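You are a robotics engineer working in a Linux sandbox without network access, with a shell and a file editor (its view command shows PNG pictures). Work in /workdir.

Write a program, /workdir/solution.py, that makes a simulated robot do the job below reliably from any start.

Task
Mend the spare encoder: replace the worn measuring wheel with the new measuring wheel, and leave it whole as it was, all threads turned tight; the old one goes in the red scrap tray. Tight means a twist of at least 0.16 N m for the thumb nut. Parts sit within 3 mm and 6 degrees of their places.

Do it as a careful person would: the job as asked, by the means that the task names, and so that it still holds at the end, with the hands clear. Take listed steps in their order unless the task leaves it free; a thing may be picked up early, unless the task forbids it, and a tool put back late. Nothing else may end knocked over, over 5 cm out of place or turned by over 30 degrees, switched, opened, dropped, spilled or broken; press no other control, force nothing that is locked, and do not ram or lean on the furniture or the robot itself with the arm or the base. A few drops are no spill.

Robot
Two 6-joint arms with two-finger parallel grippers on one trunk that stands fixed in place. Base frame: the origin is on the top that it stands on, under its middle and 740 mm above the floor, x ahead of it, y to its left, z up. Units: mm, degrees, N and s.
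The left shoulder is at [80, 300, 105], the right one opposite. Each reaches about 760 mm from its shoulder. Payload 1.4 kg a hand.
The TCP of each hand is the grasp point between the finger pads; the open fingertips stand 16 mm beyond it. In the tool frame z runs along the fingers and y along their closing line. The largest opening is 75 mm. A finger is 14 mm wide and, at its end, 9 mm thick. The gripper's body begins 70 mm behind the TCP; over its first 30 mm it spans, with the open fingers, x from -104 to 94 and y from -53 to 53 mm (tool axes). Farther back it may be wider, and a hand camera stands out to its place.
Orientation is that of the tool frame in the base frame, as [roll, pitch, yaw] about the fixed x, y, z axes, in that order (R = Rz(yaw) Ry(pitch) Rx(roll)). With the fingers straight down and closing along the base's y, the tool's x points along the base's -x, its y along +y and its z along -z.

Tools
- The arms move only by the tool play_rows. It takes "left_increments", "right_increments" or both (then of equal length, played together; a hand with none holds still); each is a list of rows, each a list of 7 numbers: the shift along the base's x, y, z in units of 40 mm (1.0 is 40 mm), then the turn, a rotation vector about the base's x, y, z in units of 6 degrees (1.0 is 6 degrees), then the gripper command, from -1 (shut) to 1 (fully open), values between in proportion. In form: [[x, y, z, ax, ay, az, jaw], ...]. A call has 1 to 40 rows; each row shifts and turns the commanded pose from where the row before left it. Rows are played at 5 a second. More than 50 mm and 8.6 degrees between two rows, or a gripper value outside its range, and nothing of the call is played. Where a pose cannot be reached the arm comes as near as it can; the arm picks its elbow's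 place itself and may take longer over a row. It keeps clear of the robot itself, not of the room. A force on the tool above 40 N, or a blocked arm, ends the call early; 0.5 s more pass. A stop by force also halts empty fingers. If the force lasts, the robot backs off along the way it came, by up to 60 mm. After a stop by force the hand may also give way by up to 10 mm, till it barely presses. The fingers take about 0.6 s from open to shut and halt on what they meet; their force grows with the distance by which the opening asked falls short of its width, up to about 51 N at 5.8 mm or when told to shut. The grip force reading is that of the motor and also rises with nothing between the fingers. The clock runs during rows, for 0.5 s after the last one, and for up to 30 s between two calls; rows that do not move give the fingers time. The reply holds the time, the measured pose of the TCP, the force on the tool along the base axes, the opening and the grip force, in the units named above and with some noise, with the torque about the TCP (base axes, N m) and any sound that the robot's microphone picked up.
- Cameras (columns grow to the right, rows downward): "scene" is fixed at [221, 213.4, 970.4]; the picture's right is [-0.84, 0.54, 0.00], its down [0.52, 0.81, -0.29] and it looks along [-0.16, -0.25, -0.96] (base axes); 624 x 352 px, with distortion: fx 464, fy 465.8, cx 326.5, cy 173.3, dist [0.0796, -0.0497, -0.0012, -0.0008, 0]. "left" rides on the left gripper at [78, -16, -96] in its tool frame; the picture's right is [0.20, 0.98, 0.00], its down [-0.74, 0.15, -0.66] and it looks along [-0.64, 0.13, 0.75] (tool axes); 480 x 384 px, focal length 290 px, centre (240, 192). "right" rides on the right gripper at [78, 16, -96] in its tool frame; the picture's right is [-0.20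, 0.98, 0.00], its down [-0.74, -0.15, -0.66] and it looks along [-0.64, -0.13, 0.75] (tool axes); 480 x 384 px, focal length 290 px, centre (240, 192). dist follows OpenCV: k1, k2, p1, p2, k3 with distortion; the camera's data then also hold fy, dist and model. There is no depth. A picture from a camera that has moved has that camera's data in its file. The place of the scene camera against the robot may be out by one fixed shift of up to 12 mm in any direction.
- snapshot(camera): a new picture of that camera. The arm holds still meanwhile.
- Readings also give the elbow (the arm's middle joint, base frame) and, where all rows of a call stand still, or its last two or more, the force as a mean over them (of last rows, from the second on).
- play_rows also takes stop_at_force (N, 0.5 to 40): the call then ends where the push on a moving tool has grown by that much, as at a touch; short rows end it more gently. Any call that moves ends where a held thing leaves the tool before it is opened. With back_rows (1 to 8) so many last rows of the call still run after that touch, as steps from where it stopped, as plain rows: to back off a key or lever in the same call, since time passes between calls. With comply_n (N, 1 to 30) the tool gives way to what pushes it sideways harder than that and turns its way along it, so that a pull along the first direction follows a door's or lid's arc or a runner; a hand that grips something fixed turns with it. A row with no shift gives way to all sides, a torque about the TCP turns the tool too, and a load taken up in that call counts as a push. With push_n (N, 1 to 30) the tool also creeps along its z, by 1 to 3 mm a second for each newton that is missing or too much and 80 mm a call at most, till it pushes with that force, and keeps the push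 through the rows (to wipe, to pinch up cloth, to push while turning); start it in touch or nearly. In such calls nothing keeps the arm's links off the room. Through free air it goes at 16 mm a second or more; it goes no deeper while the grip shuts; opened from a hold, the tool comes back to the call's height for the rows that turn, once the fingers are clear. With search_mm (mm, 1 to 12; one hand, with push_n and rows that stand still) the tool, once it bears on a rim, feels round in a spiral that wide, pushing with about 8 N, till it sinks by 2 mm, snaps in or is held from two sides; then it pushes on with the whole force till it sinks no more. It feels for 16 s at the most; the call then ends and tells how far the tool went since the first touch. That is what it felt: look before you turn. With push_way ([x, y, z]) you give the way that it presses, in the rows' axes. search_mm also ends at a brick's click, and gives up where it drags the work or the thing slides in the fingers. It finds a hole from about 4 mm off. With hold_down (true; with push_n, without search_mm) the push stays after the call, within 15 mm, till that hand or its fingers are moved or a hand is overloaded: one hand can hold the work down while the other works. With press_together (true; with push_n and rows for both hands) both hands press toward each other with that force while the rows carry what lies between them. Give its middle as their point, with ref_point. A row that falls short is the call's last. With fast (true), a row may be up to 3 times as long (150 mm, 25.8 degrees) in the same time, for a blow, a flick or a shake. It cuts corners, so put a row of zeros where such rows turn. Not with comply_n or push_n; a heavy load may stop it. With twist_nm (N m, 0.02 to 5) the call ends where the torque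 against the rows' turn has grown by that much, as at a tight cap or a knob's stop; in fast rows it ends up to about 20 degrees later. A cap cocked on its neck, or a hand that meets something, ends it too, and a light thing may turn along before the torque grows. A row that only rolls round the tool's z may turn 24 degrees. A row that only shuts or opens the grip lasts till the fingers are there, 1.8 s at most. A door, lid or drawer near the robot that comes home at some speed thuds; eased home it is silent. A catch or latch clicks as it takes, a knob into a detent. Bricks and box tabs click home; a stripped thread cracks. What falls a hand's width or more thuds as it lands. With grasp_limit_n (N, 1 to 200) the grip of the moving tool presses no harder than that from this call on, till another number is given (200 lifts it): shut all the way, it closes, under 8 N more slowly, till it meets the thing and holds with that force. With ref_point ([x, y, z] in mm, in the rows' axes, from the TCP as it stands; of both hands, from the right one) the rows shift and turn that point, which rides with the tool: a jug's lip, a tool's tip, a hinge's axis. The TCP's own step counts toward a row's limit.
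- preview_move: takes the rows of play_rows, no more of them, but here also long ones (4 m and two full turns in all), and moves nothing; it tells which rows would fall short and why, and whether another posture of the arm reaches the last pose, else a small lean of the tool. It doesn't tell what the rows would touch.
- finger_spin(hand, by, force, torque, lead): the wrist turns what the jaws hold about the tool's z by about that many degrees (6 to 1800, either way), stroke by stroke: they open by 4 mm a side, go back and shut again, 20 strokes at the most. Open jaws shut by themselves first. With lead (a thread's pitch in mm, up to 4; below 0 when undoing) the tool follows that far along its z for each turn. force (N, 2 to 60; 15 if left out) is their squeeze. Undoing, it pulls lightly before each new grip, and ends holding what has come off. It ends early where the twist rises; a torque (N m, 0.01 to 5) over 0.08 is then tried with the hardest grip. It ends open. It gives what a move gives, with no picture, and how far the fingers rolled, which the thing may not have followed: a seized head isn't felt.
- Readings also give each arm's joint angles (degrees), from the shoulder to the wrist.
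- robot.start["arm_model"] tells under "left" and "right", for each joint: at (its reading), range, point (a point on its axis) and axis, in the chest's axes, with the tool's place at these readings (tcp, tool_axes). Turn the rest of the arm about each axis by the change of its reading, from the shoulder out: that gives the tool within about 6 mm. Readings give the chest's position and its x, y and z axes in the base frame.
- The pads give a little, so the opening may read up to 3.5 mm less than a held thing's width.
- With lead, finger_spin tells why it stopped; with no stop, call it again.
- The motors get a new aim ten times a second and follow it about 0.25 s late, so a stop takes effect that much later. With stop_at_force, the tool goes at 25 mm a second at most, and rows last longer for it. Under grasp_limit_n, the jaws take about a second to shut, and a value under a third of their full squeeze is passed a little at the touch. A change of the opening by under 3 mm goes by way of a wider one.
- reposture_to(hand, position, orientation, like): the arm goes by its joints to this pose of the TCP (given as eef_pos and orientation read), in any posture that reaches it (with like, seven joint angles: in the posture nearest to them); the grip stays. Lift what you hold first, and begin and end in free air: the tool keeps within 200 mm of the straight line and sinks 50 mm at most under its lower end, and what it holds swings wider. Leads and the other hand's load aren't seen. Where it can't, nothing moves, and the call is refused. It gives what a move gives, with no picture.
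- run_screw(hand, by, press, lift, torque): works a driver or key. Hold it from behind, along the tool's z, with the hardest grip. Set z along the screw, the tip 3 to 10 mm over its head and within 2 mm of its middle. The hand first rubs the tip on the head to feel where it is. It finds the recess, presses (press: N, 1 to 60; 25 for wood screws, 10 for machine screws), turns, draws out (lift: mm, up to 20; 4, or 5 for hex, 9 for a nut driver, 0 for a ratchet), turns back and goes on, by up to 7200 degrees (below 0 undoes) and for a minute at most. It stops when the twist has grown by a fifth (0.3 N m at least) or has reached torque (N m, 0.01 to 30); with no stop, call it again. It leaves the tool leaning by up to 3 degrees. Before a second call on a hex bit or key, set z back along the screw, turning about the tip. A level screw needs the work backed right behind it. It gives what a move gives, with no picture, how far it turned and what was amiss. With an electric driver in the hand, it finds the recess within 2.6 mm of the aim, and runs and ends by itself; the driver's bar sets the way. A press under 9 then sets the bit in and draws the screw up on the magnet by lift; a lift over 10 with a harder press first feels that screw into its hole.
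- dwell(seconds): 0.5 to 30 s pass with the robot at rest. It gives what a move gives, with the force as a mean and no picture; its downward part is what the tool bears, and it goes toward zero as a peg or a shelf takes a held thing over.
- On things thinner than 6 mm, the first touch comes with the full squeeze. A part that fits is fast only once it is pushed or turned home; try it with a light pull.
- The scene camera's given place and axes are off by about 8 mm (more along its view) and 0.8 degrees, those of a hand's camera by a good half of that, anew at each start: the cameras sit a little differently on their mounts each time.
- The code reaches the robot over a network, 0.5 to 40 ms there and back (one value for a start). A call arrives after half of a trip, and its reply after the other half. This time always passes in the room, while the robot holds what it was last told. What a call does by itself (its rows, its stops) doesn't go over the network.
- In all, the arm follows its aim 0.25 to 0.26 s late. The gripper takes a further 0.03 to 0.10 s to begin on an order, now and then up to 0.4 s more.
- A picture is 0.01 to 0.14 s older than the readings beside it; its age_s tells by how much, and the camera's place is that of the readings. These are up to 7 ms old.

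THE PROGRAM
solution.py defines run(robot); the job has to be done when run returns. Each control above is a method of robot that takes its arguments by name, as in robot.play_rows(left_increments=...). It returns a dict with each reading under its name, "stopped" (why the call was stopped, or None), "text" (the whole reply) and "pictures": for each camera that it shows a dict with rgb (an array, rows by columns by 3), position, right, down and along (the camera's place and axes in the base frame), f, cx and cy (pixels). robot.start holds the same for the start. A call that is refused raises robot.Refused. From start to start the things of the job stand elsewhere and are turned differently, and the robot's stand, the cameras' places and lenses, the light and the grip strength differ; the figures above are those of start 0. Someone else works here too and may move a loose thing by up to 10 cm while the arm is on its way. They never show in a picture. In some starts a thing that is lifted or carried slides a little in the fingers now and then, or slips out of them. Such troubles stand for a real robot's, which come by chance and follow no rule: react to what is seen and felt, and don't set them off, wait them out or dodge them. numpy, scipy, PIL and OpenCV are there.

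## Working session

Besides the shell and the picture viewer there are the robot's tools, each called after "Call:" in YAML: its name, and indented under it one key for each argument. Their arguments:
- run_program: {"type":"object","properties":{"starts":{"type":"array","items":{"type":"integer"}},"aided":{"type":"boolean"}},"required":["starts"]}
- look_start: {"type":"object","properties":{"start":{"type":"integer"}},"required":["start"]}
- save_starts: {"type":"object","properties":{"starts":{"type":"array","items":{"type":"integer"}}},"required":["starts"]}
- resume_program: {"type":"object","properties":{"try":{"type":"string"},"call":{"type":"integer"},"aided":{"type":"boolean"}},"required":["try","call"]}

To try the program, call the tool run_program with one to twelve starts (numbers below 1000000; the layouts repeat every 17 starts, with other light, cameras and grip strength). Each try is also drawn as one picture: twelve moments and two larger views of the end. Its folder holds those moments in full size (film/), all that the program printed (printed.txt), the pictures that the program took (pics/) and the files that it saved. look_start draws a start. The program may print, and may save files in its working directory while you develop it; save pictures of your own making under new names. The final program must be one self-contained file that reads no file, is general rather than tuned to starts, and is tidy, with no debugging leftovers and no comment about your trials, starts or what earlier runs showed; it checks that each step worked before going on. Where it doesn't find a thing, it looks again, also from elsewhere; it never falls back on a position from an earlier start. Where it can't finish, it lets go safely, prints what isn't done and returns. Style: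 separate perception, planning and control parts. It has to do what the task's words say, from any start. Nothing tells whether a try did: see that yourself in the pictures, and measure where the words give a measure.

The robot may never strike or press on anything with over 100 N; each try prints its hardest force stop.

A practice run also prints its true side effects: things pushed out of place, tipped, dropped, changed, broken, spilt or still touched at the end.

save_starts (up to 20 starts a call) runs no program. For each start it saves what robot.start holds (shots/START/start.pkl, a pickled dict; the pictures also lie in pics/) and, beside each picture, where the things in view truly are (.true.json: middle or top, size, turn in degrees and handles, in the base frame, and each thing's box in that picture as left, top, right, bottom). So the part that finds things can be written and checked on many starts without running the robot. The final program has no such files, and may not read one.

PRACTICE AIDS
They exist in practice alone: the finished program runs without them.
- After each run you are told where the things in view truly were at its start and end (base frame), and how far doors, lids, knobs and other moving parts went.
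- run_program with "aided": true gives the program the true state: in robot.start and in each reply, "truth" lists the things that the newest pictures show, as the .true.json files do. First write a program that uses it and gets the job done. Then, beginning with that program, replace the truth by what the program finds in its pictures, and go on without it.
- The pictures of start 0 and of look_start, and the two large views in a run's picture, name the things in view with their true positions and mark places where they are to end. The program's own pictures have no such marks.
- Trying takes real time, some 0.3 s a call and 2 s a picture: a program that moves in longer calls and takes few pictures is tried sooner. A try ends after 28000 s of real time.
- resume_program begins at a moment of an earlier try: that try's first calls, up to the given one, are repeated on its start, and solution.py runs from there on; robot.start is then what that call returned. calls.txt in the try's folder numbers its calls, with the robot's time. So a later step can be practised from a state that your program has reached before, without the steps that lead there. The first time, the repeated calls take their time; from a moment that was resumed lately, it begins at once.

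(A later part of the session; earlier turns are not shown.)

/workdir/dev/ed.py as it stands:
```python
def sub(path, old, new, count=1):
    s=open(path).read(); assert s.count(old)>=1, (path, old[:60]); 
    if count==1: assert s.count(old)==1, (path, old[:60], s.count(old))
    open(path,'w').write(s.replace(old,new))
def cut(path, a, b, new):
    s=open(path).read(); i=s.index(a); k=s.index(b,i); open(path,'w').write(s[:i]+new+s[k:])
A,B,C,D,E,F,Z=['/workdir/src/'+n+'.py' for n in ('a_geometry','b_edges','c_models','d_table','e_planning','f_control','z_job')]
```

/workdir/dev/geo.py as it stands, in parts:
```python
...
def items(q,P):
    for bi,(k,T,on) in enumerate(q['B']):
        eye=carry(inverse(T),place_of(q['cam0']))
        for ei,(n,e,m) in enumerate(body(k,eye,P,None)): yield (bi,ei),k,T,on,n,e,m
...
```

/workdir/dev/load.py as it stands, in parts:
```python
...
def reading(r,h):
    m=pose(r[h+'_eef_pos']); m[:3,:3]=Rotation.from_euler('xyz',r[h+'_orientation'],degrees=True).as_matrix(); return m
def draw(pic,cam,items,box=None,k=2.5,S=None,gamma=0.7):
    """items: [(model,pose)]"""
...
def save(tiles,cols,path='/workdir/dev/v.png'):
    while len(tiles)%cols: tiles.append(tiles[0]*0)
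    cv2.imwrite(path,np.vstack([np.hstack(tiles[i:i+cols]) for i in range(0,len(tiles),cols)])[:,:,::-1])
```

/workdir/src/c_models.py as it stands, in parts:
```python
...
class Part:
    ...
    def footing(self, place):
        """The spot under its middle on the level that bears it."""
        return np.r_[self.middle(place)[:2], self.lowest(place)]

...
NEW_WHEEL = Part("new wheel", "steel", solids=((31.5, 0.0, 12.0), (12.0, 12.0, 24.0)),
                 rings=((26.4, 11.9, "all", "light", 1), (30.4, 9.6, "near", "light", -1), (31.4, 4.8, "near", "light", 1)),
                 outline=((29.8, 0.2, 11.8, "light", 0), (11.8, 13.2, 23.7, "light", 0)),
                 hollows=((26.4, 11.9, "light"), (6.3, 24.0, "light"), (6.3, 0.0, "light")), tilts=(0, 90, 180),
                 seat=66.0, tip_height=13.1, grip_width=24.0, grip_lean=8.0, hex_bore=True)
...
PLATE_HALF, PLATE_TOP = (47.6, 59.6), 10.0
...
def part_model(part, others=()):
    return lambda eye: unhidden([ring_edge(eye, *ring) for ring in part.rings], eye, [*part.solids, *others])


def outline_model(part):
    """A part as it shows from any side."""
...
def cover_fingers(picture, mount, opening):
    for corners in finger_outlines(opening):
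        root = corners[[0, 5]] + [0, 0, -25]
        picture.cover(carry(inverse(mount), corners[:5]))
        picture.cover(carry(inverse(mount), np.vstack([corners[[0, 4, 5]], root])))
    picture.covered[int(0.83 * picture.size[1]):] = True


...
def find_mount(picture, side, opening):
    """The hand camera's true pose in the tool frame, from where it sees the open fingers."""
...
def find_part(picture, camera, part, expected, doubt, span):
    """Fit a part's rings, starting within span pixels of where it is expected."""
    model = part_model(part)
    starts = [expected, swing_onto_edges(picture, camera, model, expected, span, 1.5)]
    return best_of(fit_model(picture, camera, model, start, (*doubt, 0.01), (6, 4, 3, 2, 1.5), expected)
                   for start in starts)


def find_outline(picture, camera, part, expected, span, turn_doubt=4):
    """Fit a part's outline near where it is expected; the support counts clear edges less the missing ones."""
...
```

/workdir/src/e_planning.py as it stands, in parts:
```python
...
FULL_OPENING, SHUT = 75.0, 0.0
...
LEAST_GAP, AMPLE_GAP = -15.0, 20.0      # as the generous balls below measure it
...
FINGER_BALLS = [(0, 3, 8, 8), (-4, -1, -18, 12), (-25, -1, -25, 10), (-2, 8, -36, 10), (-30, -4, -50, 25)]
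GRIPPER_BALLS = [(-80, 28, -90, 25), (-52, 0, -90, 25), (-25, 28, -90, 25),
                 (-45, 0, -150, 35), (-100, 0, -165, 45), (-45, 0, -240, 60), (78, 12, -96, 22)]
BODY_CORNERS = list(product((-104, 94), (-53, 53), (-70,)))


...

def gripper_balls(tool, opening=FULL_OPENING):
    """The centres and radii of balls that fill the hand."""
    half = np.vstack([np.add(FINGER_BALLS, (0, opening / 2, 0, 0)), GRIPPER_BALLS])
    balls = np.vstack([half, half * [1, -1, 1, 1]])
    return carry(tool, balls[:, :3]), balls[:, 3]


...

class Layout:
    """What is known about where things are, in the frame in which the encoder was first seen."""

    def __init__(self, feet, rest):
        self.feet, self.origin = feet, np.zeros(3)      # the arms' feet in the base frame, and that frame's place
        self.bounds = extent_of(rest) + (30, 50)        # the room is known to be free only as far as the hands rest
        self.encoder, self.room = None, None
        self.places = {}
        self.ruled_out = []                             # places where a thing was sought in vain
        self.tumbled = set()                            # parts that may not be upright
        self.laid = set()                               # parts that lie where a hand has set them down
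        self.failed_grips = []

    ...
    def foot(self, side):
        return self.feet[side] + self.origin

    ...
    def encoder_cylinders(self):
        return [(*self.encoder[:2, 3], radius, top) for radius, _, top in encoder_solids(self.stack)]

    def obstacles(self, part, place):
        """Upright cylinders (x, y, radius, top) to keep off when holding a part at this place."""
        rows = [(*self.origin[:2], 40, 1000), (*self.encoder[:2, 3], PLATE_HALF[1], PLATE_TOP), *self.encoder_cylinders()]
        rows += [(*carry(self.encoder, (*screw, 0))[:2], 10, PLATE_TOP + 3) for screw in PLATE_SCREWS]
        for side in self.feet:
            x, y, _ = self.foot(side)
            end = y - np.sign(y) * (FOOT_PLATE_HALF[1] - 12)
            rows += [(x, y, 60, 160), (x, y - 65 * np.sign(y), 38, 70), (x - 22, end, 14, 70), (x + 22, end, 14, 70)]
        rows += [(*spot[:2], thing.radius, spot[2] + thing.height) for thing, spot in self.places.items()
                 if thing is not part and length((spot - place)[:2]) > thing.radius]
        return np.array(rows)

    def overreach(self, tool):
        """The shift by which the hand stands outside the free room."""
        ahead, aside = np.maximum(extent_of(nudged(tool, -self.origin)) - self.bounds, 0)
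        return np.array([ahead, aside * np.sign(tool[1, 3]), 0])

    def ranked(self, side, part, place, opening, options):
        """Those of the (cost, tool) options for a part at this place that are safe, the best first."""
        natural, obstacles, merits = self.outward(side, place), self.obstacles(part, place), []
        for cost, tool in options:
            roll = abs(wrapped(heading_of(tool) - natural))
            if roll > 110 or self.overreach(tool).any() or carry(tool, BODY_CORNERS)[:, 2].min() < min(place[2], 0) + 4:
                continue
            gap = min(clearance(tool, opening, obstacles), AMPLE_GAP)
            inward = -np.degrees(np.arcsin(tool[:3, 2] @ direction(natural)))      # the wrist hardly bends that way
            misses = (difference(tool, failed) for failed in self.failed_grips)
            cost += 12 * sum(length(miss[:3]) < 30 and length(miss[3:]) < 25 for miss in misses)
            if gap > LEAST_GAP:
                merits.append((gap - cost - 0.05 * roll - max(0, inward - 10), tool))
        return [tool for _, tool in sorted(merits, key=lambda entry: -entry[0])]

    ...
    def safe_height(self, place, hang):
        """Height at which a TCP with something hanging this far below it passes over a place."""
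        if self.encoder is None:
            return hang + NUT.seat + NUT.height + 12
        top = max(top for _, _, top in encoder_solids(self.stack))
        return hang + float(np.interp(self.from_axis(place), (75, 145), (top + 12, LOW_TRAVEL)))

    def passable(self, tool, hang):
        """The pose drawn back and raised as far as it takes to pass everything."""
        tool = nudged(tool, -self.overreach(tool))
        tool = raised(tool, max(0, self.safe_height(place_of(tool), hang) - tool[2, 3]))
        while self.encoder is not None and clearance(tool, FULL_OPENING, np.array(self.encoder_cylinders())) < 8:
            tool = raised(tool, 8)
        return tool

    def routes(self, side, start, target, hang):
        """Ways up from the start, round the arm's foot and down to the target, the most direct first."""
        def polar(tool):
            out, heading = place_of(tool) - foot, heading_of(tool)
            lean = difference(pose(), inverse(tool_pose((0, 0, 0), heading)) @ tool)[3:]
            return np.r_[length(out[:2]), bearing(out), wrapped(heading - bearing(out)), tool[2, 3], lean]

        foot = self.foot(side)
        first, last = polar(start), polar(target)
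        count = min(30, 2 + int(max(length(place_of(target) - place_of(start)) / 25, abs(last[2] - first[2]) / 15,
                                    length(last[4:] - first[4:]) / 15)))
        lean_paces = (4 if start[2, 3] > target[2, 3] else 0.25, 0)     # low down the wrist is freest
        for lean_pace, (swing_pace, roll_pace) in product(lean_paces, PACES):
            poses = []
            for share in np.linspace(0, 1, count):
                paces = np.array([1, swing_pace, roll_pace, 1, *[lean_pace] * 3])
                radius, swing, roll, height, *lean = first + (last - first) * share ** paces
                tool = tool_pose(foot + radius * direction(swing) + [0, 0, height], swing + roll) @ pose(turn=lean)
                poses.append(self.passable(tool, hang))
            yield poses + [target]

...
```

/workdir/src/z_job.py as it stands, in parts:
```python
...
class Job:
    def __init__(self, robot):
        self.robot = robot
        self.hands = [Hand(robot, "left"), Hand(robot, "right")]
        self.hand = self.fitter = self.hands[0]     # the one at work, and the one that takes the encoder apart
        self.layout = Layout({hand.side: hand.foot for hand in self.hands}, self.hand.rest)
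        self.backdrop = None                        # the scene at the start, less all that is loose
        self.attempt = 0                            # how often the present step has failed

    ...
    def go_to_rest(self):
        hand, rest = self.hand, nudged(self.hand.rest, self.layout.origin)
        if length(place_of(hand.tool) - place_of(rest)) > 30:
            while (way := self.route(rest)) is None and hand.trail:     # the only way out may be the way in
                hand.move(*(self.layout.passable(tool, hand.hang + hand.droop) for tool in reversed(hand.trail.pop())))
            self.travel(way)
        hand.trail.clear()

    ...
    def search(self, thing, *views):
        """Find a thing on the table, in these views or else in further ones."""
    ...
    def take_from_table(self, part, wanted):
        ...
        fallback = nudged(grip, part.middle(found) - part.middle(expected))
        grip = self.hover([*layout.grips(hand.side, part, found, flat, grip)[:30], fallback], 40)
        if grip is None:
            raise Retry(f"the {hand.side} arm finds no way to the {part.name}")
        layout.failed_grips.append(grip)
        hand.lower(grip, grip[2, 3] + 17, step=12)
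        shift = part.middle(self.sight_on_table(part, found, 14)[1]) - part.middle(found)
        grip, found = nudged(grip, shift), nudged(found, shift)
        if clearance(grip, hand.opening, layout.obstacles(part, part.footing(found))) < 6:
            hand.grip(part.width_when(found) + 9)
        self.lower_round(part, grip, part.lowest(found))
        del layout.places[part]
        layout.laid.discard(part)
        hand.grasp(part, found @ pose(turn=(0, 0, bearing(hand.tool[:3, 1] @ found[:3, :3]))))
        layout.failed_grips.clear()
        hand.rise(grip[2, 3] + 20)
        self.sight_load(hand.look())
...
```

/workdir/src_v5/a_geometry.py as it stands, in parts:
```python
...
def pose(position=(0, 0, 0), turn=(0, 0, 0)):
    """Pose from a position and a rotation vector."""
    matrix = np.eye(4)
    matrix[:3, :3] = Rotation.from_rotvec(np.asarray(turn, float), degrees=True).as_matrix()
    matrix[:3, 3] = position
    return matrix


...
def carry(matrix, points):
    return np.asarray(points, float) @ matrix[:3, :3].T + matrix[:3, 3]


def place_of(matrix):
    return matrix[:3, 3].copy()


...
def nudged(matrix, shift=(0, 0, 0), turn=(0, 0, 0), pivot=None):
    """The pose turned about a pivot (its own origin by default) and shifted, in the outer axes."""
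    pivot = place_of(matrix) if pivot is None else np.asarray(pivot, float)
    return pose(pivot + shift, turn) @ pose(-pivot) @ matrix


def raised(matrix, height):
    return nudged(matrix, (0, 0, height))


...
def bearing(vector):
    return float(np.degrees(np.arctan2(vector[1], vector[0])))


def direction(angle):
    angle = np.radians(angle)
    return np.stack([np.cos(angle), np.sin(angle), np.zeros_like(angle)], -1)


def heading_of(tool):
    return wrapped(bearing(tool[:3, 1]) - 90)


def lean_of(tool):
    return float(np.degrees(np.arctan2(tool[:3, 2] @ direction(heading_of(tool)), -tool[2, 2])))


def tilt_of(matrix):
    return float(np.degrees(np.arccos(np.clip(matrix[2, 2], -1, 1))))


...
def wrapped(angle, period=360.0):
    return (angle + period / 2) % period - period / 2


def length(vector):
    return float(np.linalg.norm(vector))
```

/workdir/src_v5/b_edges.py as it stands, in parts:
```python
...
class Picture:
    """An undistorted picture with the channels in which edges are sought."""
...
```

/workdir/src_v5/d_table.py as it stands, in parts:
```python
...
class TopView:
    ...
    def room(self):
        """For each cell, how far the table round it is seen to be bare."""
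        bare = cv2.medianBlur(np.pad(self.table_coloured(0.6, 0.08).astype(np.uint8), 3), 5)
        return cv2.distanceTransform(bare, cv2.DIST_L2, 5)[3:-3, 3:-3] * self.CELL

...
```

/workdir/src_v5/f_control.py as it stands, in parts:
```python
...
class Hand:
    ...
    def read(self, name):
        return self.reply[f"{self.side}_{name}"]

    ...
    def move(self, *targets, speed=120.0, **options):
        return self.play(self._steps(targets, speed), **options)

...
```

Call:
run_program:
  starts: [317,334]
  aided: true

```text
start 317: the program ran to its end; ended at 326 s after 488 calls; force stops 0; side effects: none; picture: runs/030_start317/film.png
truly, at the start (base frame, mm): new measuring wheel middle [217.0, 192.0, 12.0], turned -105.0 degrees; thumb nut middle [130.0, 30.0, 111.0], turned -90.0 degrees; worn measuring wheel middle [130.0, 30.0, 78.0], turned -90.0 degrees; red scrap tray top [222.0, -135.0, 4.0], turned -84.0 degrees; scrap tray middle [222.0, -135.0, 14.0], turned -84.0 degrees
truly, at the end (base frame, mm): new measuring wheel middle [217.0, 192.0, 12.0], turned -105.0 degrees; clamp washer middle [130.0, 30.0, 95.0], turned -90.0 degrees; thumb nut middle [130.0, 30.0, 111.0], turned -90.0 degrees; worn measuring wheel middle [130.0, 30.0, 78.0], turned -90.0 degrees; red scrap tray top [222.0, -135.0, 4.0], turned -84.0 degrees; scrap tray middle [222.0, -135.0, 14.0], turned -84.0 degrees
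Place (-25, 72)  l15 FAIL the left arm did not get through (out of reach) STUCK the left arm did not get through (stopped in row 5 (left hand): the arm was blocked (forea 69
Place (-20, 83)  l23 h30 l38 OK 25
Place (0, 76)  l15 h30 l38 OK 17
Place (25, 72)  l10 r7 FAIL none 17
Place (40, 64)  l9 h-30 l38 OK 17
Place (-25, 100)  l42 h30 l38 OK 45
Place (0, 100)  l39 h45 l38 OK 45
Place (25, 100)  l40 h-105 l-10 OK 22
Place (45, 100)  l39 h105 l8 OK 17
Place (-25, 125)  l46 h-60 l8 OK 55
Place (0, 120)  l45 h-75 l8 OK 18
Place (-25, 160)  l49 h-45 l8 OK 17
Place (-25, 200)  l44 h-60 l8 OK 18
Place (-10, 230)  l15 r18 FAIL none 33
Place (-25, 260)  l9 r11 FAIL none 20
Place (0, 185)  l41 h-60 l-10 FAIL the left arm did not get through (no way found) 30
Place (25, 170)  l41 h-45 l-10 FAIL the fingers did not get down to the new wheel 18

start 334: the program ran to its end; ended at 322 s after 519 calls; force stops 0; side effects: none; picture: runs/030_start334/film.png
truly, at the start (base frame, mm): new measuring wheel middle [217.0, 192.0, 12.0], turned -105.0 degrees; clamp washer middle [130.0, 30.0, 95.0], turned -90.0 degrees; thumb nut middle [130.0, 30.0, 111.0], turned -90.0 degrees; worn measuring wheel middle [130.0, 30.0, 78.0], turned -90.0 degrees; red scrap tray top [222.0, -135.0, 4.0], turned -84.0 degrees; scrap tray middle [222.0, -135.0, 14.0], turned -84.0 degrees
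truly, at the end (base frame, mm): new measuring wheel middle [217.0, 192.0, 12.0], turned -105.0 degrees; clamp washer middle [130.0, 30.0, 95.0], turned -90.0 degrees; thumb nut middle [130.0, 30.0, 111.0], turned -90.0 degrees; worn measuring wheel middle [130.0, 30.0, 78.0], turned -90.0 degrees; red scrap tray top [222.0, -135.0, 4.0], turned -84.0 degrees; scrap tray middle [222.0, -135.0, 14.0], turned -84.0 degrees
Place (-25, 72)  l15 h45 l38 OK 97
Place (-20, 83)  l22 h30 l38 OK 17
Place (0, 76)  l14 h30 l38 OK 17
Place (25, 72)  l10 r7 FAIL none 17
Place (40, 64)  l10 h-30 l38 OK 17
Place (-25, 100)  l42 h30 l38 OK 45
Place (0, 100)  l39 h45 l38 OK 45
Place (25, 100)  l39 h-105 l-10 OK 20
Place (45, 100)  l39 h105 l8 OK 16
Place (-25, 125)  l46 FAIL the left arm did not get through (out of reach) 38
Place (0, 120)  l45 h-75 l8 OK 18
Place (-25, 160)  l49 h-45 l8 OK 16
Place (-25, 200)  l44 h-60 l8 OK 16
Place (-10, 230)  l15 r18 FAIL none 33
Place (-25, 260)  l9 r11 FAIL none 20
Place (0, 185)  l41 h-60 l8 FAIL the fingers did not get down to the new wheel 19
Place (25, 170)  l41 r43 FAIL the right arm did not get through (stopped in row 16 (right hand): the arm was blocked; the commanded pose is now the measured one 63
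```

```bash
cd /workdir; for r in 030_start317 030_start334; do echo == $r; grep -v "preview\|^##" runs/$r/trace.txt | grep "stopped\|out of reach" | cut -c1-400; grep "## miss\|## Place\|## hover" runs/$r/trace.txt | tail -12 | cut -c1-150; done; grep -B14 "Place (25, 72)" runs/030_start317/trace.txt | cut -c1-250 | head -12
```

```text
== 030_start317
72 travel<travel<hover<hover t26.2 l d[-332.2 -218.3  -57.2    2.6  -38.4  -64.2] p[1.5, 81.9, 98.4] o[-179.8, 37.1, 121.4] F[4.3, -0.2, 4.1] Mz0.08 w39.9 g0.1 left hand out of reach, approached as far as the arm can: row 30 (row 30: the arm would meet the robot's body; short by 21.0 mm and 3.0 degrees)
74 travel<travel<go_to_rest t27.6 l d[307.5 224.5  40.   26.3  27.2  59.4] p[11.1, 90.4, 99.3] o[179.7, 23.7, 120.9] F[2.4, 0.7, 0.9] Mz-0.07 w39.8 g0.1 the left forearm leant on something, up to 14 N | stops so far: 1 | stopped in row 5 (left hand): the arm was blocked (forearm on the robot's body); the commanded pose is now the measured one
486 _steer<lower<lower_round t319.8 l d[ 0.7 -0.7 -6.  -0.4 -0.2  0. ] p[27.3, 179.5, 73.7] o[-177.1, -9.5, 30.1] F[-1.3, -1.7, 1.5] Mz0.02 w39.8 g0.1 left hand out of reach, approached as far as the arm can: row 1 (row 1: the arm would meet the robot's body; short by 4.0 mm and 0.0 degrees) | stops so far: 1
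## Place (-25, 160)  l49 h-45 l8 OK 17
## hover left [-24.6 181.7  29.9] heading -61 lean 8 rank 0
## miss [ 0.6 -0.1  1.4  0.1 -0.2 -0. ] 0.0
## Place (-25, 200)  l44 h-60 l8 OK 18
## Place (-10, 230)  l15 r18 FAIL none 33
## Place (-25, 260)  l9 r11 FAIL none 20
## hover left [ -2.7 166.9  30.1] heading -59 lean -10 rank 1
## miss [-0.7 -0.5  0.4 -0.   0.1 -0. ] 0.0
## Place (0, 185)  l41 h-60 l-10 FAIL the left arm did not get through (no way found) 30
## hover left [ 22.5 151.1  30.1] heading -44 lean -10 rank 3
## miss [  0.6   0.2 -39.4  -0.3  -0.4   0.4] -0.1
## Place (25, 170)  l41 h-45 l-10 FAIL the fingers did not get down to the new wheel 18
== 030_start334
332 travel<travel<hover t207.9 l d[-328.2 -171.   -57.2   -7.2    4.7 -175.7] p[30.9, 116.5, 98.2] o[-178.3, 7.3, 20.5] F[11.8, -3.9, 4.7] Mz0.05 w39.7 g0.1 left hand out of reach, approached as far as the arm can: row 28 (row 28: the arm would meet the robot's body; short by 5.0 mm and 2.0 degrees) | the left forearm leant on something, up to 12 N
446 _steer<lower<lower_round t300.8 l d[-0.   0.1 -6.  -0.1 -0.  -0.2] p[5.3, 193.2, 42.1] o[-178.1, 9.3, 1.8] F[1.0, -0.7, 3.0] Mz-0.06 w39.7 g0.1 left hand out of reach, approached as far as the arm can: row 1 (row 1: the arm would meet the robot's body; short by 4.0 mm and 0.0 degrees)
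517 travel<travel<hover t318.9 r d[-281.9  465.5  -43.8   -3.7   -5.6  199.4] p[360.4, -217.2, 126.6] o[174.1, -7.1, -110.6] F[2.2, 1.6, 1.6] Mz0.02 w40.2 g0.1 the right forearm leant on something, up to 33 N | stops so far: 1 | stopped in row 16 (right hand): the arm was blocked; the commanded pose is now the measured one
## miss [ 0.9  0.1 -0.4  0.  -0.1 -0.1] 0.0
## Place (-25, 160)  l49 h-45 l8 OK 16
## hover left [-14.6 203.7  29.9] heading -61 lean 8 rank 0
## miss [-0.2 -0.9  0.6 -0.1  0.1 -0.4] 0.0
## Place (-25, 200)  l44 h-60 l8 OK 16
## Place (-10, 230)  l15 r18 FAIL none 33
## Place (-25, 260)  l9 r11 FAIL none 20
## hover left [ 10.4 189.1  29.9] heading -61 lean 8 rank 0
## miss [ 0.5  1.2 -7.3  0.  -0.1 -0.3] 2.7
## Place (0, 185)  l41 h-60 l8 FAIL the fingers did not get down to the new wheel 19
## hover right [ 32.4 173.4  30.1] heading 105 lean -10 rank 4
## Place (25, 170)  l41 r43 FAIL the right arm did not get through (stopped in row 16 (right hand): the arm was blocked; the commanded pose is now the
120 preview<route<hover left hand would fall short: row 18, 20, 21 (row 18: the arm would meet the robot's body; short by 4.0 mm and 0.0 degrees; no clear posture reaches the last pose from here; it does with the tool turned
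121 preview<route<hover left hand would fall short: row 18, 20, 21 (row 18: the arm would meet the robot's body; short by 5.0 mm and 0.0 degrees; no clear posture reaches the last pose from here; it does with the tool turned
122 preview<route<hover left hand would fall short: row 15, 16, 17, 18, 19, 20, 21 (row 15: the arm would meet the robot's body; short by 21.0 mm and 8.0 degrees; no clear posture reaches the last pose from here; it does wit
123 preview<route<hover left hand would fall short: row 18, 20 (row 18: the arm would meet the robot's body; short by 7.0 mm and 0.0 degrees; no clear posture reaches the last pose from here; it does with the tool turned by 
124 preview<route<hover left hand would fall short: row 18, 20, 21 (row 18: the arm would meet the robot's body; short by 5.0 mm and 0.0 degrees; no clear posture reaches the last pose from here; it does with the tool turned
125 preview<route<hover left hand would fall short: row 17, 18, 20 (row 17: the arm would meet the robot's body; short by 3.0 mm and 0.0 degrees; no clear posture reaches the last pose from here; it does with the tool turned
126 preview<route<hover left hand would fall short: row 18, 20, 21 (row 18: the arm would meet the robot's body; short by 8.0 mm and 0.0 degrees; no clear posture reaches the last pose from here; it does with the tool turned
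127 preview<route<hover right hand would fall short: row 14, 15, 16, 17, 18, 19, 20, 21, 22, 23, 24, 25 (row 14: joint 4 at its end (1 is at the shoulder); short by 17.0 mm and 3.0 degrees; no clear posture reaches the last 
128 preview<route<hover right hand would fall short: row 14, 15, 16, 17, 18, 19, 20, 21, 22, 23, 24, 25 (row 14: joint 4 at its end (1 is at the shoulder); short by 12.0 mm and 2.0 degrees; no clear posture reaches the last 
129 preview<route<hover right hand would fall short: row 14, 15, 16, 17, 18, 19, 20, 22, 23, 24, 25 (row 14: joint 4 at its end (1 is at the shoulder); short by 20.0 mm and 3.0 degrees; no clear posture reaches the last pose
130 preview<route<hover right hand would fall short: row 14, 15, 16, 17, 18, 19, 20, 21, 22, 23, 24, 25 (row 14: joint 4 at its end (1 is at the shoulder); short by 9.0 mm and 2.0 degrees; no clear posture reaches the last p
131 preview<route<hover right hand would fall short: row 18, 19, 20, 21, 22, 23, 24, 25 (row 18: joint 4 at its end (1 is at the shoulder); short by 24.0 mm and 9.0 degrees; no clear posture reaches the last pose from here)
```

View /workdir/runs/030_start334/film.png

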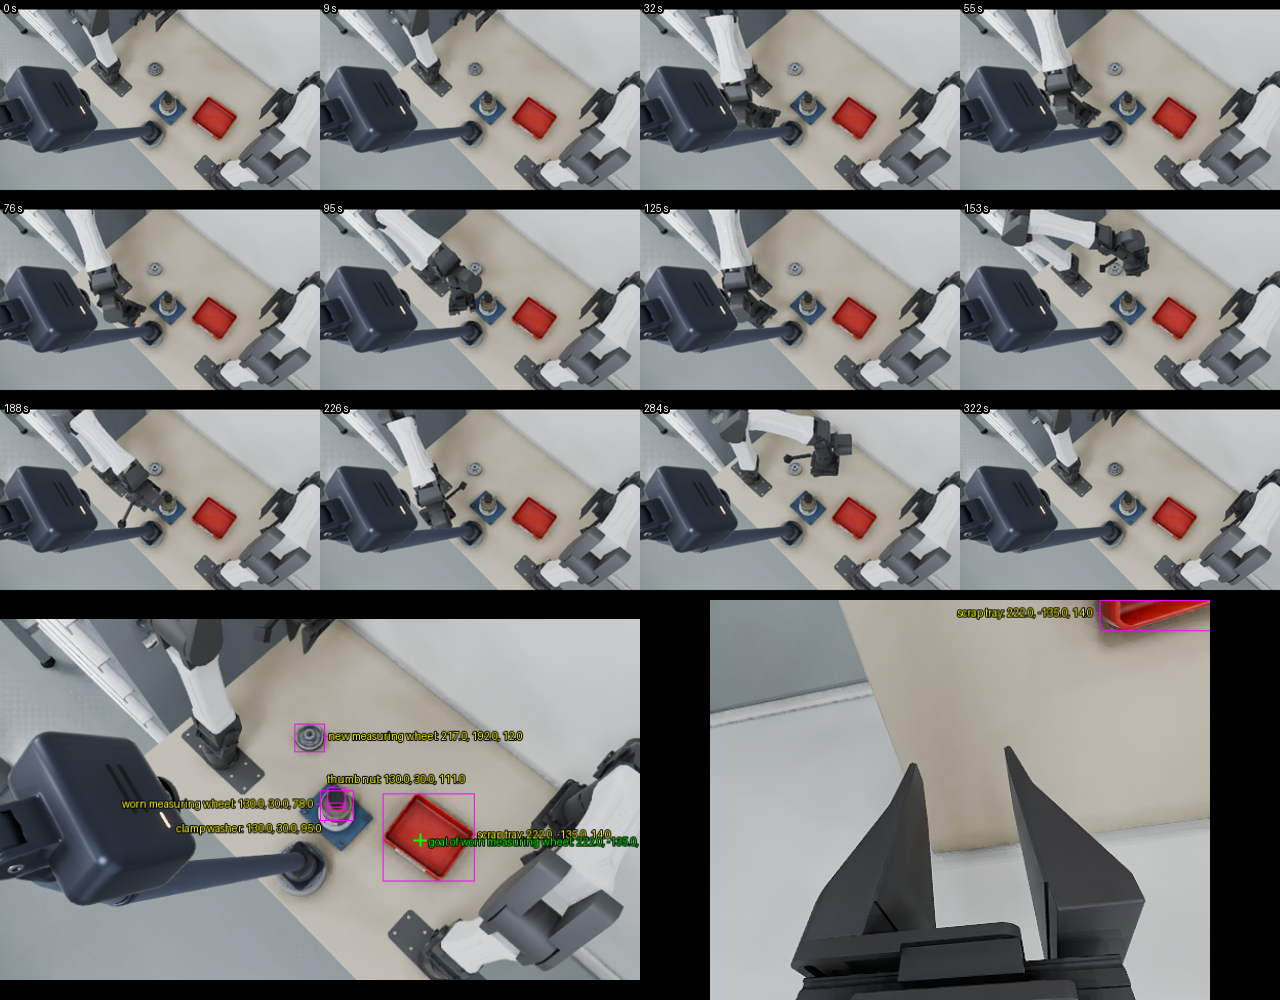

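```bash
cd /workdir; grep -l "leant" runs/0[2-3]*/trace.txt | tr '\n' ' '; echo; grep "leant" runs/02[2-9]*/trace.txt | grep -v ":##" | sed 's/runs\///; s/trace.txt://' | awk '{ $5="";$6=""; print}' | sed -E 's/d\[[^]]*\]//; s/F\[[^]]*\].*g[0-9.]+//' | cut -c1-260 | head -20; python3 - <<'EOF'
import pickle
L=pickle.load(open('/workdir/runs/030_start334/log.pkl','rb')); m=L[0][2]['arm_model']['left']
for k,v in m.items(): print(k,v)
EOF
```

```text
runs/021_start200/trace.txt runs/021_start201/trace.txt runs/021_start202/trace.txt runs/021_start204/trace.txt runs/021_start205/trace.txt runs/021_start207/trace.txt runs/021_start209/trace.txt runs/021_start211/trace.txt runs/022_start221/trace.txt runs/022_start222/trace.txt runs/022_start226/trace.txt runs/022_start231/trace.txt runs/026_start250/trace.txt runs/026_start251/trace.txt runs/026_start252/trace.txt runs/026_start253/trace.txt runs/030_start317/trace.txt runs/030_start334/trace.txt 
022_start221/411 travel<_dropping_travel<go<hover<study<take_from t451.6 r   -7.9 3.7 7.8 223.1] p[-68.6, -155.9, 121.2] o[178.2, 8.3, 45.5]  the right forearm leant on something, up to 7 N
022_start222/522 travel<_dropping_travel<go<hover<study<take_from t523.2 r   -44.9 1.5 -1.6 206.8] p[-66.2, -179.6, 87.0] o[179.4, 2.3, 24.6]  the right forearm leant on something, up to 12 N
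022_start222/530 travel<_dropping_travel<go<go_to_rest<persist t533.9 r   -128.7 44.9 -1.3 0.6 -161.8] p[24.2, -155.9, 88.9] o[176.6, -0.9, -50.7]  the right forearm leant on something, up to 19 N | stops so far: 1 | stopped in row 8 (right hand): the arm was 
022_start222/1787 travel<_dropping_travel<go<go_to_rest<persist t640.5 r   -208.6 44. -1.4 35.2 -33.8] p[21.9, -98.7, 90.9] o[178.9, 28.9, -158.2]  the right forearm leant on something, up to 13 N | stops so far: 2 | stopped in row 5 (right hand): the arm was 
022_start222/1789 travel<_dropping_travel<go<go_to_rest<clear_off t644.7 r   -210.1 39.7 -7.3 28.9 -23. ] p[291.8, -308.7, 127.7] o[177.5, -0.8, 178.6]  the right forearm leant on something, up to 10 N | stops so far: 2
022_start226/401 travel<_dropping_travel<go<hover<study<take_from t377.0 r   -7.8 -5.2 -6.9 25.8] p[-59.4, -148.4, 120.1] o[-178.0, 4.9, -148.4]  the right forearm leant on something, up to 8 N
022_start231/847 travel<_dropping_travel<go<hover<study<take_from t508.8 r   -45.8 2. -1.1 198.1] p[-55.8, -195.2, 81.4] o[178.2, -1.4, 20.6]  the right forearm leant on something, up to 14 N
022_start231/855 travel<_dropping_travel<go<go_to_rest<persist t522.4 r   -108.4 45.8 -0.1 2.6 -93.3] p[313.1, -303.8, 125.2] o[179.7, -3.5, -177.4]  the right forearm leant on something, up to 9 N
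022_start231/1483 travel<_dropping_travel<go<wide_views<search<loc t592.7 r   0. 0. -0.1 40. ] p[-11.2, -168.8, 135.5] o[179.7, -2.7, -57.3]  the right forearm leant on something, up to 7 N
022_start231/2202 travel<_dropping_travel<go<wide_views<search<loc t649.8 r   0. 0.1 -0.2 40. ] p[-12.0, -168.7, 136.2] o[179.6, -2.6, -57.3]  the right forearm leant on something, up to 8 N
026_start250/288 travel<_dropping_travel<travel<go_to_rest<persis t446.6 l   -117.2 7.8 7. 3.1 -133.4] p[27.5, 447.9, 130.9] o[165.4, -4.1, -78.3]  the left forearm leant on something, up to 29 N | stops so far: 2, the hardest at 40 N | stopped in row 12 (left
026_start251/637 travel<_dropping_travel<travel<hover<hover_with_ t327.4 l   -5.2 -1.7 3.8 -1.4] p[269.9, 83.7, 61.1] o[-177.5, -6.0, 24.7]  the left forearm leant on something, up to 11 N
026_start252/461 _dropping_travel<travel<go<bring_over_stud<start t601.2 l   -1. 19.2 -63.2 -55.2 -17.9] p[178.3, 91.0, 156.4] o[178.3, 79.2, 128.2]  the left forearm leant on something, up to 86 N | hardest press of base, trunk or arm so far: 73 N | stops so 
026_start252/462 grip<_dropping_travel<travel<go<bring_over_stud< t601.9 l   0. 0. 0. 0.] p[175.6, 89.7, 156.7] o[-179.4, 79.2, 130.4]  the left forearm leant on something, up to 31 N | heard: thud | hardest press of base, trunk or arm so far: 73 N | stops so 
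026_start253/353 travel<_dropping_travel<travel<hover<study<take_ t451.1 l   -81. 10.3 1.2 -35. ] p[411.2, 157.8, 93.1] o[-179.1, 0.9, 85.3]  the left forearm leant on something, up to 12 N
026_start253/356 travel<_dropping_travel<travel<hover<study<take_ t455.1 l   10.4 0.9 -19.4 -29.9 76.6] p[421.4, 178.2, 80.0] o[-178.8, 37.0, 163.4]  the left forearm leant on something, up to 12 N
at [0.57, 4.53, 0.0, 97.3, 79.19, 89.64, 0.71]
range [[-148.0, 173.0], [-88.0, 118.0], [0.0, 0.0], [2.0, 175.0], [-88.0, 88.0], [2.0, 178.0], [-118.0, 118.0]]
point [[60.0, 300.0, -40.9], [80.0, 299.8, 0.0], [80.0, 299.8, 0.0], [100.8, 299.6, 263.2], [352.9, 297.0, 271.7], [391.1, 296.7, 197.0], [351.0, 296.9, 162.4]]
axis [[0.0, 0.0, -1.0], [0.01, 1.0, 0.0], [0.0, 0.0, 0.0], [0.01, 1.0, 0.0], [0.01, 1.0, 0.0], [0.9998, -0.01, -0.0177], [0.0178, 0.0061, 0.9998]]
slides [False, False, False, False, False, False, False]
tcp [304.7, 296.0, 32.2]
tool_axes [[-0.9998, -0.0023, 0.0178], [-0.0024, 1.0, -0.006], [-0.0178, -0.0061, -0.9998]]
```

```bash
cd /workdir; python3 dev/t51.py 029_start322 030_start317 030_start334 028_start309 026_start228 026_start254 >/dev/null; cat > dev/t52.py <<'EOF'
exec(open('/workdir/dev/load.py').read())
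ok,bad=pickle.load(open('/tmp/post.pkl','rb')); foot=np.array([60,300,0.])
def pts(t):
    c,r=gripper_balls(t); w=carry(t,(-45,0,-165)); z=t[:3,2]; o=np.cross(z,np.cross(direction(bearing(w-foot)),z)); o/=length(o)
    d=np.linalg.norm(c[:,:2],axis=1); d=np.minimum(d[:12],d[12:])
    return np.r_[d, length((w+55*o)[:2])], np.r_[r[:12],45]
D=np.array([pts(t)[0] for t in ok]); R=pts(ok[0])[1]
print(len(ok)); lim=np.percentile(D,0.1,axis=0)
for k in range(13): print(k,R[k],np.percentile(D[:,k],[0,0.1,0.5,1]), 'less radius',round(lim[k]-R[k]))
B=np.array([pts(t)[0] for t,s,i,n in bad]); S=np.array([s for t,s,i,n in bad]); near=np.array([length(place_of(t)[:2]-foot[:2])>185 for t,s,i,n in bad])
for name,cols in (('old',list(range(12))),('new',[k for k in range(13) if k!=9])):
    g=(B-R)[:,cols].min(1)[near]; o=(D-R)[:,cols].min(1)
    print(name,'bad',np.percentile(g,[5,25,50,75,95]),'ok',np.percentile(o,[0,.1,.5,1,2,5]), np.bincount((B-R)[:,cols].argmin(1)[near]))
EOF
python3 dev/t52.py
```

```text
20817
0 8.0 [22.55 26.41 32.1  37.78] less radius 18
1 12.0 [25.52 31.86 39.09 45.28] less radius 20
2 10.0 [19.84 25.5  33.44 37.7 ] less radius 15
3 10.0 [16.2  24.5  35.58 42.37] less radius 14
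4 25.0 [22.78 27.93 37.8  43.15] less radius 3
5 25.0 [ 1.7  14.73 24.11 30.76] less radius -10
6 25.0 [32.12 44.21 54.75 60.93] less radius 19
7 25.0 [32.78 38.15 46.45 52.34] less radius 13
8 35.0 [37.86 47.57 58.82 64.95] less radius 13
9 45.0 [ 1.95 10.73 25.02 34.8 ] less radius -34
10 60.0 [22.75 43.73 57.68 65.21] less radius -16
11 22.0 [ 5.44 28.28 49.19 66.54] less radius 6
12 45.0 [ 1.17 14.17 27.86 34.72] less radius -31
old bad [-33.    -6.3    9.55  25.77  50.66] ok [-43.05 -34.52 -20.65 -11.82  -0.8   16.38] [ 13   0   0  19 141 477   0   3   0 132 181   7]
new bad [-34.07 -14.79   4.06  21.12  49.74] ok [-43.83 -31.78 -18.55 -11.41  -2.59  15.04] [ 13   0   0  15  52 386   0   0   0 107   7 393]
```

```bash
cd /workdir; cat > dev/t53.py <<'EOF'
exec(open('/workdir/dev/load.py').read())
import re
rows=[]
for f in glob.glob('/workdir/runs/02[2-9]*/trace.txt')+glob.glob('/workdir/runs/03*/trace.txt'):
    for l in open(f):
        m=re.search(r' ([lr]) d\[.*? p\[(.*?)\] o\[(.*?)\]',l)
        if not m: continue
        p=[float(x) for x in m.group(2).split(',')]
        if np.hypot(p[0],p[1])>230: continue
        o=[float(x) for x in m.group(3).split(',')]; t=reading({'l_eef_pos':p,'l_orientation':o},'l'); foot=np.array([60,300 if m.group(1)=='l' else -300,0.])
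        w=carry(t,(-45,0,-165)); z=t[:3,2]; out=np.cross(z,np.cross(direction(bearing(w-foot)),z)); out/=length(out)
        c,r=gripper_balls(t); g=np.linalg.norm(c[:,:2],axis=1)-r; g=np.minimum(g[:12],g[12:])
        rows.append((length((w+55*out)[:2]),length(carry(t,(-45,0,-240))[:2]),min(g[:9].min(),g[11]),f.split('/')[-2],l.split()[0],np.round(p),round(wrapped(heading_of(t)-bearing(place_of(t)-foot))),round(lean_of(t)),'LEANT' if 'leant' in l else '','BLOCKED' if 'blocked' in l else ''))
seen=set()
for r in sorted(rows,key=lambda r:r[0]):
    key=(r[3],int(r[4])//12)
    if key in seen and not r[8]: continue
    seen.add(key); print('motor %.0f j4 %.0f rest %.0f'%r[:3],*r[3:])
    if len(seen)>34: break
print('leant/blocked:')
for r in rows:
    if r[8] or r[9]: print('motor %.0f j4 %.0f rest %.0f'%r[:3],*r[3:])
EOF
python3 dev/t53.py
```

```text
motor 42 j4 115 rest 14 029_start322 423 [ 37.  71. 120.] 32 21  BLOCKED
motor 44 j4 117 rest 14 029_start322 872 [ 42.  63. 128.] 29 23  BLOCKED
motor 47 j4 95 rest 21 026_start252 221 [ 64.  82. 140.] -36 9  
motor 50 j4 107 rest 43 030_start334 332 [ 31. 116.  98.] -61 7 LEANT 
motor 62 j4 108 rest 35 029_start314 405 [  2. 142. 126.] -4 2  
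motor 62 j4 109 rest 47 022_start222 530 [  24. -156.   89.] 25 -1 LEANT BLOCKED
motor 67 j4 138 rest 19 030_start317 74 [11. 90. 99.] 44 24 LEANT BLOCKED
motor 71 j4 129 rest 52 026_start254 202 [ 43. 140.  69.] -7 6  
motor 71 j4 116 rest 50 025_start245 219 [ 51. 136.  90.] -59 -8  
motor 73 j4 110 rest 53 026_start228 258 [ 20. 140.  67.] 54 -6  
motor 75 j4 140 rest 44 022_start222 1787 [ 22. -99.  91.] -78 29 LEANT BLOCKED
motor 75 j4 125 rest 31 026_start252 229 [ 67.  80. 136.] 9 18  
motor 76 j4 114 rest 53 025_start228 306 [ 22. 139.  70.] 52 -6  
motor 79 j4 119 rest 72 030_start317 336 [  7. 130.  83.] -75 9 LEANT 
motor 79 j4 130 rest 64 028_start301 198 [ 27. 124.  78.] 66 5  
motor 80 j4 147 rest 52 025_start228 258 [ 14. 140. 115.] 44 12  
motor 80 j4 119 rest 58 025_start228 478 [ 20. 135. 117.] 57 -6  
motor 81 j4 122 rest 73 030_start334 346 [  7. 130.  56.] -77 10  
motor 81 j4 147 rest 54 029_start322 198 [ 42. 140.  77.] -39 9  
motor 81 j4 148 rest 54 029_start322 232 [ 41. 140.  68.] -37 10  
motor 81 j4 144 rest 59 029_start314 198 [ 30. 140.  76.] -47 10  
motor 82 j4 147 rest 56 026_start254 236 [ 36. 141.  34.] -42 10  
motor 83 j4 148 rest 57 026_start254 204 [ 40. 141. 118.] -42 9  
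motor 83 j4 123 rest 60 026_start228 266 [ 22. 146.  34.] 53 -6  
motor 83 j4 141 rest 63 029_start314 210 [ 16. 145.  53.] -41 10  
motor 83 j4 125 rest 65 029_start318 194 [ 33. 125.  76.] 66 3  
motor 84 j4 131 rest 69 022_start224 187 [ -2. 133.  91.] -46 10  
motor 84 j4 123 rest 61 025_start228 313 [ 24. 146.  34.] 52 -6  
motor 85 j4 144 rest 75 022_start229 220 [ 23. 136.  90.] -63 11  
motor 85 j4 138 rest 59 026_start252 204 [  8. 130.  77.] -41 9  
motor 85 j4 128 rest 70 028_start301 210 [ 27. 123.  51.] 92 4  
motor 85 j4 91 rest 23 022_start229 236 [ 82.  49. 167.] -11 10  
motor 86 j4 142 rest 72 029_start319 208 [ 25. 160.  81.] -46 8  
motor 86 j4 131 rest 69 029_start318 205 [ 27. 121.  33.] 92 5  
motor 86 j4 145 rest 67 028_start302 222 [ 31. 163.  37.] -37 8  
leant/blocked:
motor 101 j4 136 rest 60 022_start226 401 [ -59. -148.  120.] -97 5 LEANT 
motor 178 j4 267 rest 136 026_start252 461 [178.  91. 156.] 10 79 LEANT BLOCKED
motor 176 j4 266 rest 134 026_start252 462 [176.  90. 157.] 11 79 LEANT BLOCKED
motor 182 j4 177 rest 60 022_start221 411 [ -69. -156.  121.] 94 8 LEANT 
motor 236 j4 232 rest 133 022_start231 847 [ -56. -195.   81.] 63 -1 LEANT 
motor 101 j4 127 rest 64 022_start231 1483 [ -11. -169.  136.] 4 -3 LEANT 
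motor 101 j4 127 rest 64 022_start231 2202 [ -12. -169.  136.] 4 -3 LEANT 
motor 42 j4 115 rest 14 029_start322 423 [ 37.  71. 120.] 32 21  BLOCKED
motor 44 j4 117 rest 14 029_start322 872 [ 42.  63. 128.] 29 23  BLOCKED
motor 221 j4 216 rest 112 022_start222 522 [ -66. -180.   87.] 68 2 LEANT 
motor 62 j4 109 rest 47 022_start222 530 [  24. -156.   89.] 25 -1 LEANT BLOCKED
motor 75 j4 140 rest 44 022_start222 1787 [ 22. -99.  91.] -78 29 LEANT BLOCKED
motor 67 j4 138 rest 19 030_start317 74 [11. 90. 99.] 44 24 LEANT BLOCKED
motor 106 j4 144 rest 61 030_start317 242 [ 27. 110.  85.] -103 -7 LEANT 
motor 100 j4 127 rest 78 030_start317 318 [-19. 134.  85.] -59 9 LEANT 
motor 79 j4 119 rest 72 030_start317 336 [  7. 130.  83.] -75 9 LEANT 
motor 128 j4 156 rest 106 030_start317 354 [-19. 168.  83.] -44 8 LEANT 
motor 105 j4 132 rest 85 030_start317 484 [ 26. 179.  82.] -43 -10 LEANT 
motor 105 j4 145 rest 61 030_start334 262 [ 29. 109.  85.] -106 -7 LEANT 
motor 50 j4 107 rest 43 030_start334 332 [ 31. 116.  98.] -61 7 LEANT 
motor 88 j4 123 rest 75 030_start334 336 [ -0. 132.  80.] -77 9 LEANT 
motor 141 j4 164 rest 114 030_start334 354 [-27. 172.  81.] -46 8 LEANT 
```

```bash
cd /workdir; cat > /tmp/e3.py <<'EOF'
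exec(open('/workdir/dev/ed.py').read())
sub(E, '''GRIPPER_BALLS = [(-80, 28, -90, 25), (-52, 0, -90, 25), (-25, 28, -90, 25),
                 (-45, 0, -150, 35), (-100, 0, -165, 45), (-45, 0, -240, 60), (78, 12, -96, 22)]
''', '''GRIPPER_BALLS = [(-80, 28, -90, 25), (-52, 0, -90, 25), (-25, 28, -90, 25),
                 (-45, 0, -150, 35), (-45, 0, -240, 60), (78, 12, -96, 22)]
WRIST, MOTOR_OFFSET, MOTOR_RADIUS = (-45, 0, -165), 55.0, 45.0      # this motor does not roll with the gripper
''')
cut(E, 'def gripper_balls(', 'class Layout:', '''def hand_balls(tool, foot, opening=FULL_OPENING):
    """The centres and radii of balls that fill the hand of an arm with this foot."""
    half = np.vstack([np.add(FINGER_BALLS, (0, opening / 2, 0, 0)), GRIPPER_BALLS])
    balls, wrist, axis = np.vstack([half, half * [1, -1, 1, 1]]), carry(tool, WRIST), tool[:3, 2]
    outward = np.cross(axis, np.cross(direction(bearing(wrist - foot)), axis))
    motor = wrist + MOTOR_OFFSET * outward / length(outward)
    return np.vstack([carry(tool, balls[:, :3]), motor]), np.r_[balls[:, 3], MOTOR_RADIUS]


def extent_of(tool, foot):
    """How far the hand stands out ahead and to its side of the origin."""
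    centres, radii = hand_balls(tool, foot)
    return (centres[:, :2] * [1, np.sign(tool[1, 3])] + radii[:, None]).max(0)


''')
sub(E, '''    def __init__(self, feet, rest):
        self.feet, self.origin = feet, np.zeros(3)      # the arms' feet in the base frame, and that frame's place
        self.bounds = extent_of(rest) + (30, 50)        # the room is known to be free only as far as the hands rest
''', '''    def __init__(self, feet, rest_extent):
        self.feet, self.origin = feet, np.zeros(3)      # the arms' feet in the base frame, and that frame's place
        self.bounds = rest_extent + (30, 50)            # the room is known to be free only as far as the hands rest
''')
sub(E, '''    def obstacles(self, part, place):
        """Upright cylinders (x, y, radius, top) to keep off when holding a part at this place."""
        rows = [(*self.origin[:2], 40, 1000), (*self.encoder[:2, 3], PLATE_HALF[1], PLATE_TOP), *self.encoder_cylinders()]
''', '''    def trunk_cylinder(self):
        return (*self.origin[:2], 40, 1000)

    def obstacles(self, part, place):
        """Upright cylinders (x, y, radius, top) to keep off when holding a part at this place."""
        rows = [self.trunk_cylinder(), (*self.encoder[:2, 3], PLATE_HALF[1], PLATE_TOP), *self.encoder_cylinders()]
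''')
sub(E, '''        return np.array(rows)

    def overreach(self, tool):
        """The shift by which the hand stands outside the free room."""
        ahead, aside = np.maximum(extent_of(nudged(tool, -self.origin)) - self.bounds, 0)
''', '''        return rows

    def clearance(self, side, tool, obstacles, opening=FULL_OPENING):
        """The least gap between a hand and upright cylinders."""
        (centres, radii), obstacles = hand_balls(tool, self.foot(side), opening), np.array(obstacles)
        beside = np.linalg.norm(centres[:, None, :2] - obstacles[:, :2], axis=-1) - obstacles[:, 2]
        above = centres[:, None, 2] - obstacles[:, 3]
        gaps = np.where((beside > 0) & (above > 0), np.hypot(beside, above), np.maximum(beside, above))
        return float((gaps - radii[:, None]).min())

    def overreach(self, side, tool):
        """The shift by which a hand stands outside the free room."""
        ahead, aside = np.maximum(extent_of(nudged(tool, -self.origin), self.feet[side]) - self.bounds, 0)
''')
sub(E, '''            if roll > 110 or self.overreach(tool).any() or carry(tool, BODY_CORNERS)[:, 2].min() < min(place[2], 0) + 4:
                continue
            gap = min(clearance(tool, opening, obstacles), AMPLE_GAP)
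''', '''            too_low = carry(tool, BODY_CORNERS)[:, 2].min() < min(place[2], 0) + 4
            if roll > 110 or too_low or self.overreach(side, tool).any():
                continue
            gap = min(self.clearance(side, tool, obstacles, opening), AMPLE_GAP)
''')
sub(E, '''    def passable(self, tool, hang):
        """The pose drawn back and raised as far as it takes to pass everything."""
        tool = nudged(tool, -self.overreach(tool))
        tool = raised(tool, max(0, self.safe_height(place_of(tool), hang) - tool[2, 3]))
        while self.encoder is not None and clearance(tool, FULL_OPENING, np.array(self.encoder_cylinders())) < 8:
''', '''    def passable(self, side, tool, hang):
        """The pose drawn back, put aside and raised as far as it takes to pass everything."""
        tool = nudged(tool, -self.overreach(side, tool))
        while self.clearance(side, tool, [self.trunk_cylinder()]) < -5:
            tool = nudged(tool, 4 * direction(bearing(carry(tool, WRIST) - self.origin)))
        tool = raised(tool, max(0, self.safe_height(place_of(tool), hang) - tool[2, 3]))
        while self.encoder is not None and self.clearance(side, tool, self.encoder_cylinders()) < 8:
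''')
sub(E, 'poses.append(self.passable(tool, hang))', 'poses.append(self.passable(side, tool, hang))')
sub(Z, '''Layout({hand.side: hand.foot for hand in self.hands}, self.hand.rest)''', '''Layout({hand.side: hand.foot for hand in self.hands}, extent_of(self.hand.rest, self.hand.foot))''')
sub(Z, '''                hand.move(*(self.layout.passable(tool, hand.hang + hand.droop) for tool in reversed(hand.trail.pop())))
''', '''                way_in = hand.trail.pop()
                hand.move(*(self.layout.passable(hand.side, tool, hand.hang + hand.droop) for tool in way_in[::-1]))
''')
sub(Z, 'if clearance(grip, hand.opening, layout.obstacles(part, part.footing(found))) < 6:', 'if layout.clearance(hand.side, grip, layout.obstacles(part, part.footing(found)), hand.opening) < 6:')
EOF
python3 /tmp/e3.py; grep -n "gripper_balls\| clearance(\|(clearance(" src/*.py; cat > dev/t54.py <<'EOF'
exec(open('/workdir/dev/load.py').read())
L=pickle.load(open('/workdir/runs/029_start322/log.pkl','rb')); tiles=[]
for i in (823,829):
    last=[o for n,k,o in L[:i] if 'left_eef_pos' in o][-1]; pic=Picture(L[i][2]['pictures']['left'])
    mount=find_mount(Picture(L[0][2]['pictures']['left']),'left',75).pose; cover_fingers(pic,mount,last['left_grip_width']); cam=reading(last,'left')@mount
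    exp=pose((-22,86,0))
    f=find_part(pic,cam,NEW_WHEEL,exp,(10,10,4,1.5,1.5),50); f=find_part(pic,cam,NEW_WHEEL,f.pose,(10,10,4,1.5,1.5),14); print(i,'rings',place_of(f.pose),tilt_of(f.pose),f.share,f.support)
    g=find_outline(pic,cam,NEW_WHEEL,pose(place_of(f.pose)),24); print(i,'outline',place_of(g.pose),tilt_of(g.pose),g.share,g.support)
    print('elevation',np.degrees(np.arctan2(cam[2,3]-12,length((place_of(cam)-place_of(f.pose))[:2]))))
    tiles.append(draw(pic,cam,[(part_model(NEW_WHEEL),f.pose)],(255,100,90),3)); tiles.append(draw(pic,cam,[(outline_model(NEW_WHEEL),g.pose)],(255,100,90),3))
save(tiles,2)
EOF
python3 dev/t54.py
```

```text
src/e_planning.py:201:    def clearance(self, side, tool, obstacles, opening=FULL_OPENING):
823 rings [-35.08  65.47   6.09] 1.855887781476334 0.5679012345679012 46
823 outline [-36.2   67.67   5.92] 0.2895755914917239 0.3933066424649626 14.089303012209356
elevation 33.476285563094784
829 rings [-35.74  67.91   8.86] 4.9791875803117 0.5925925925925926 48
829 outline [-37.32  70.08   9.14] 4.182511961525991 0.4362054100268565 20.703222324082184
elevation 25.282925746658893
```

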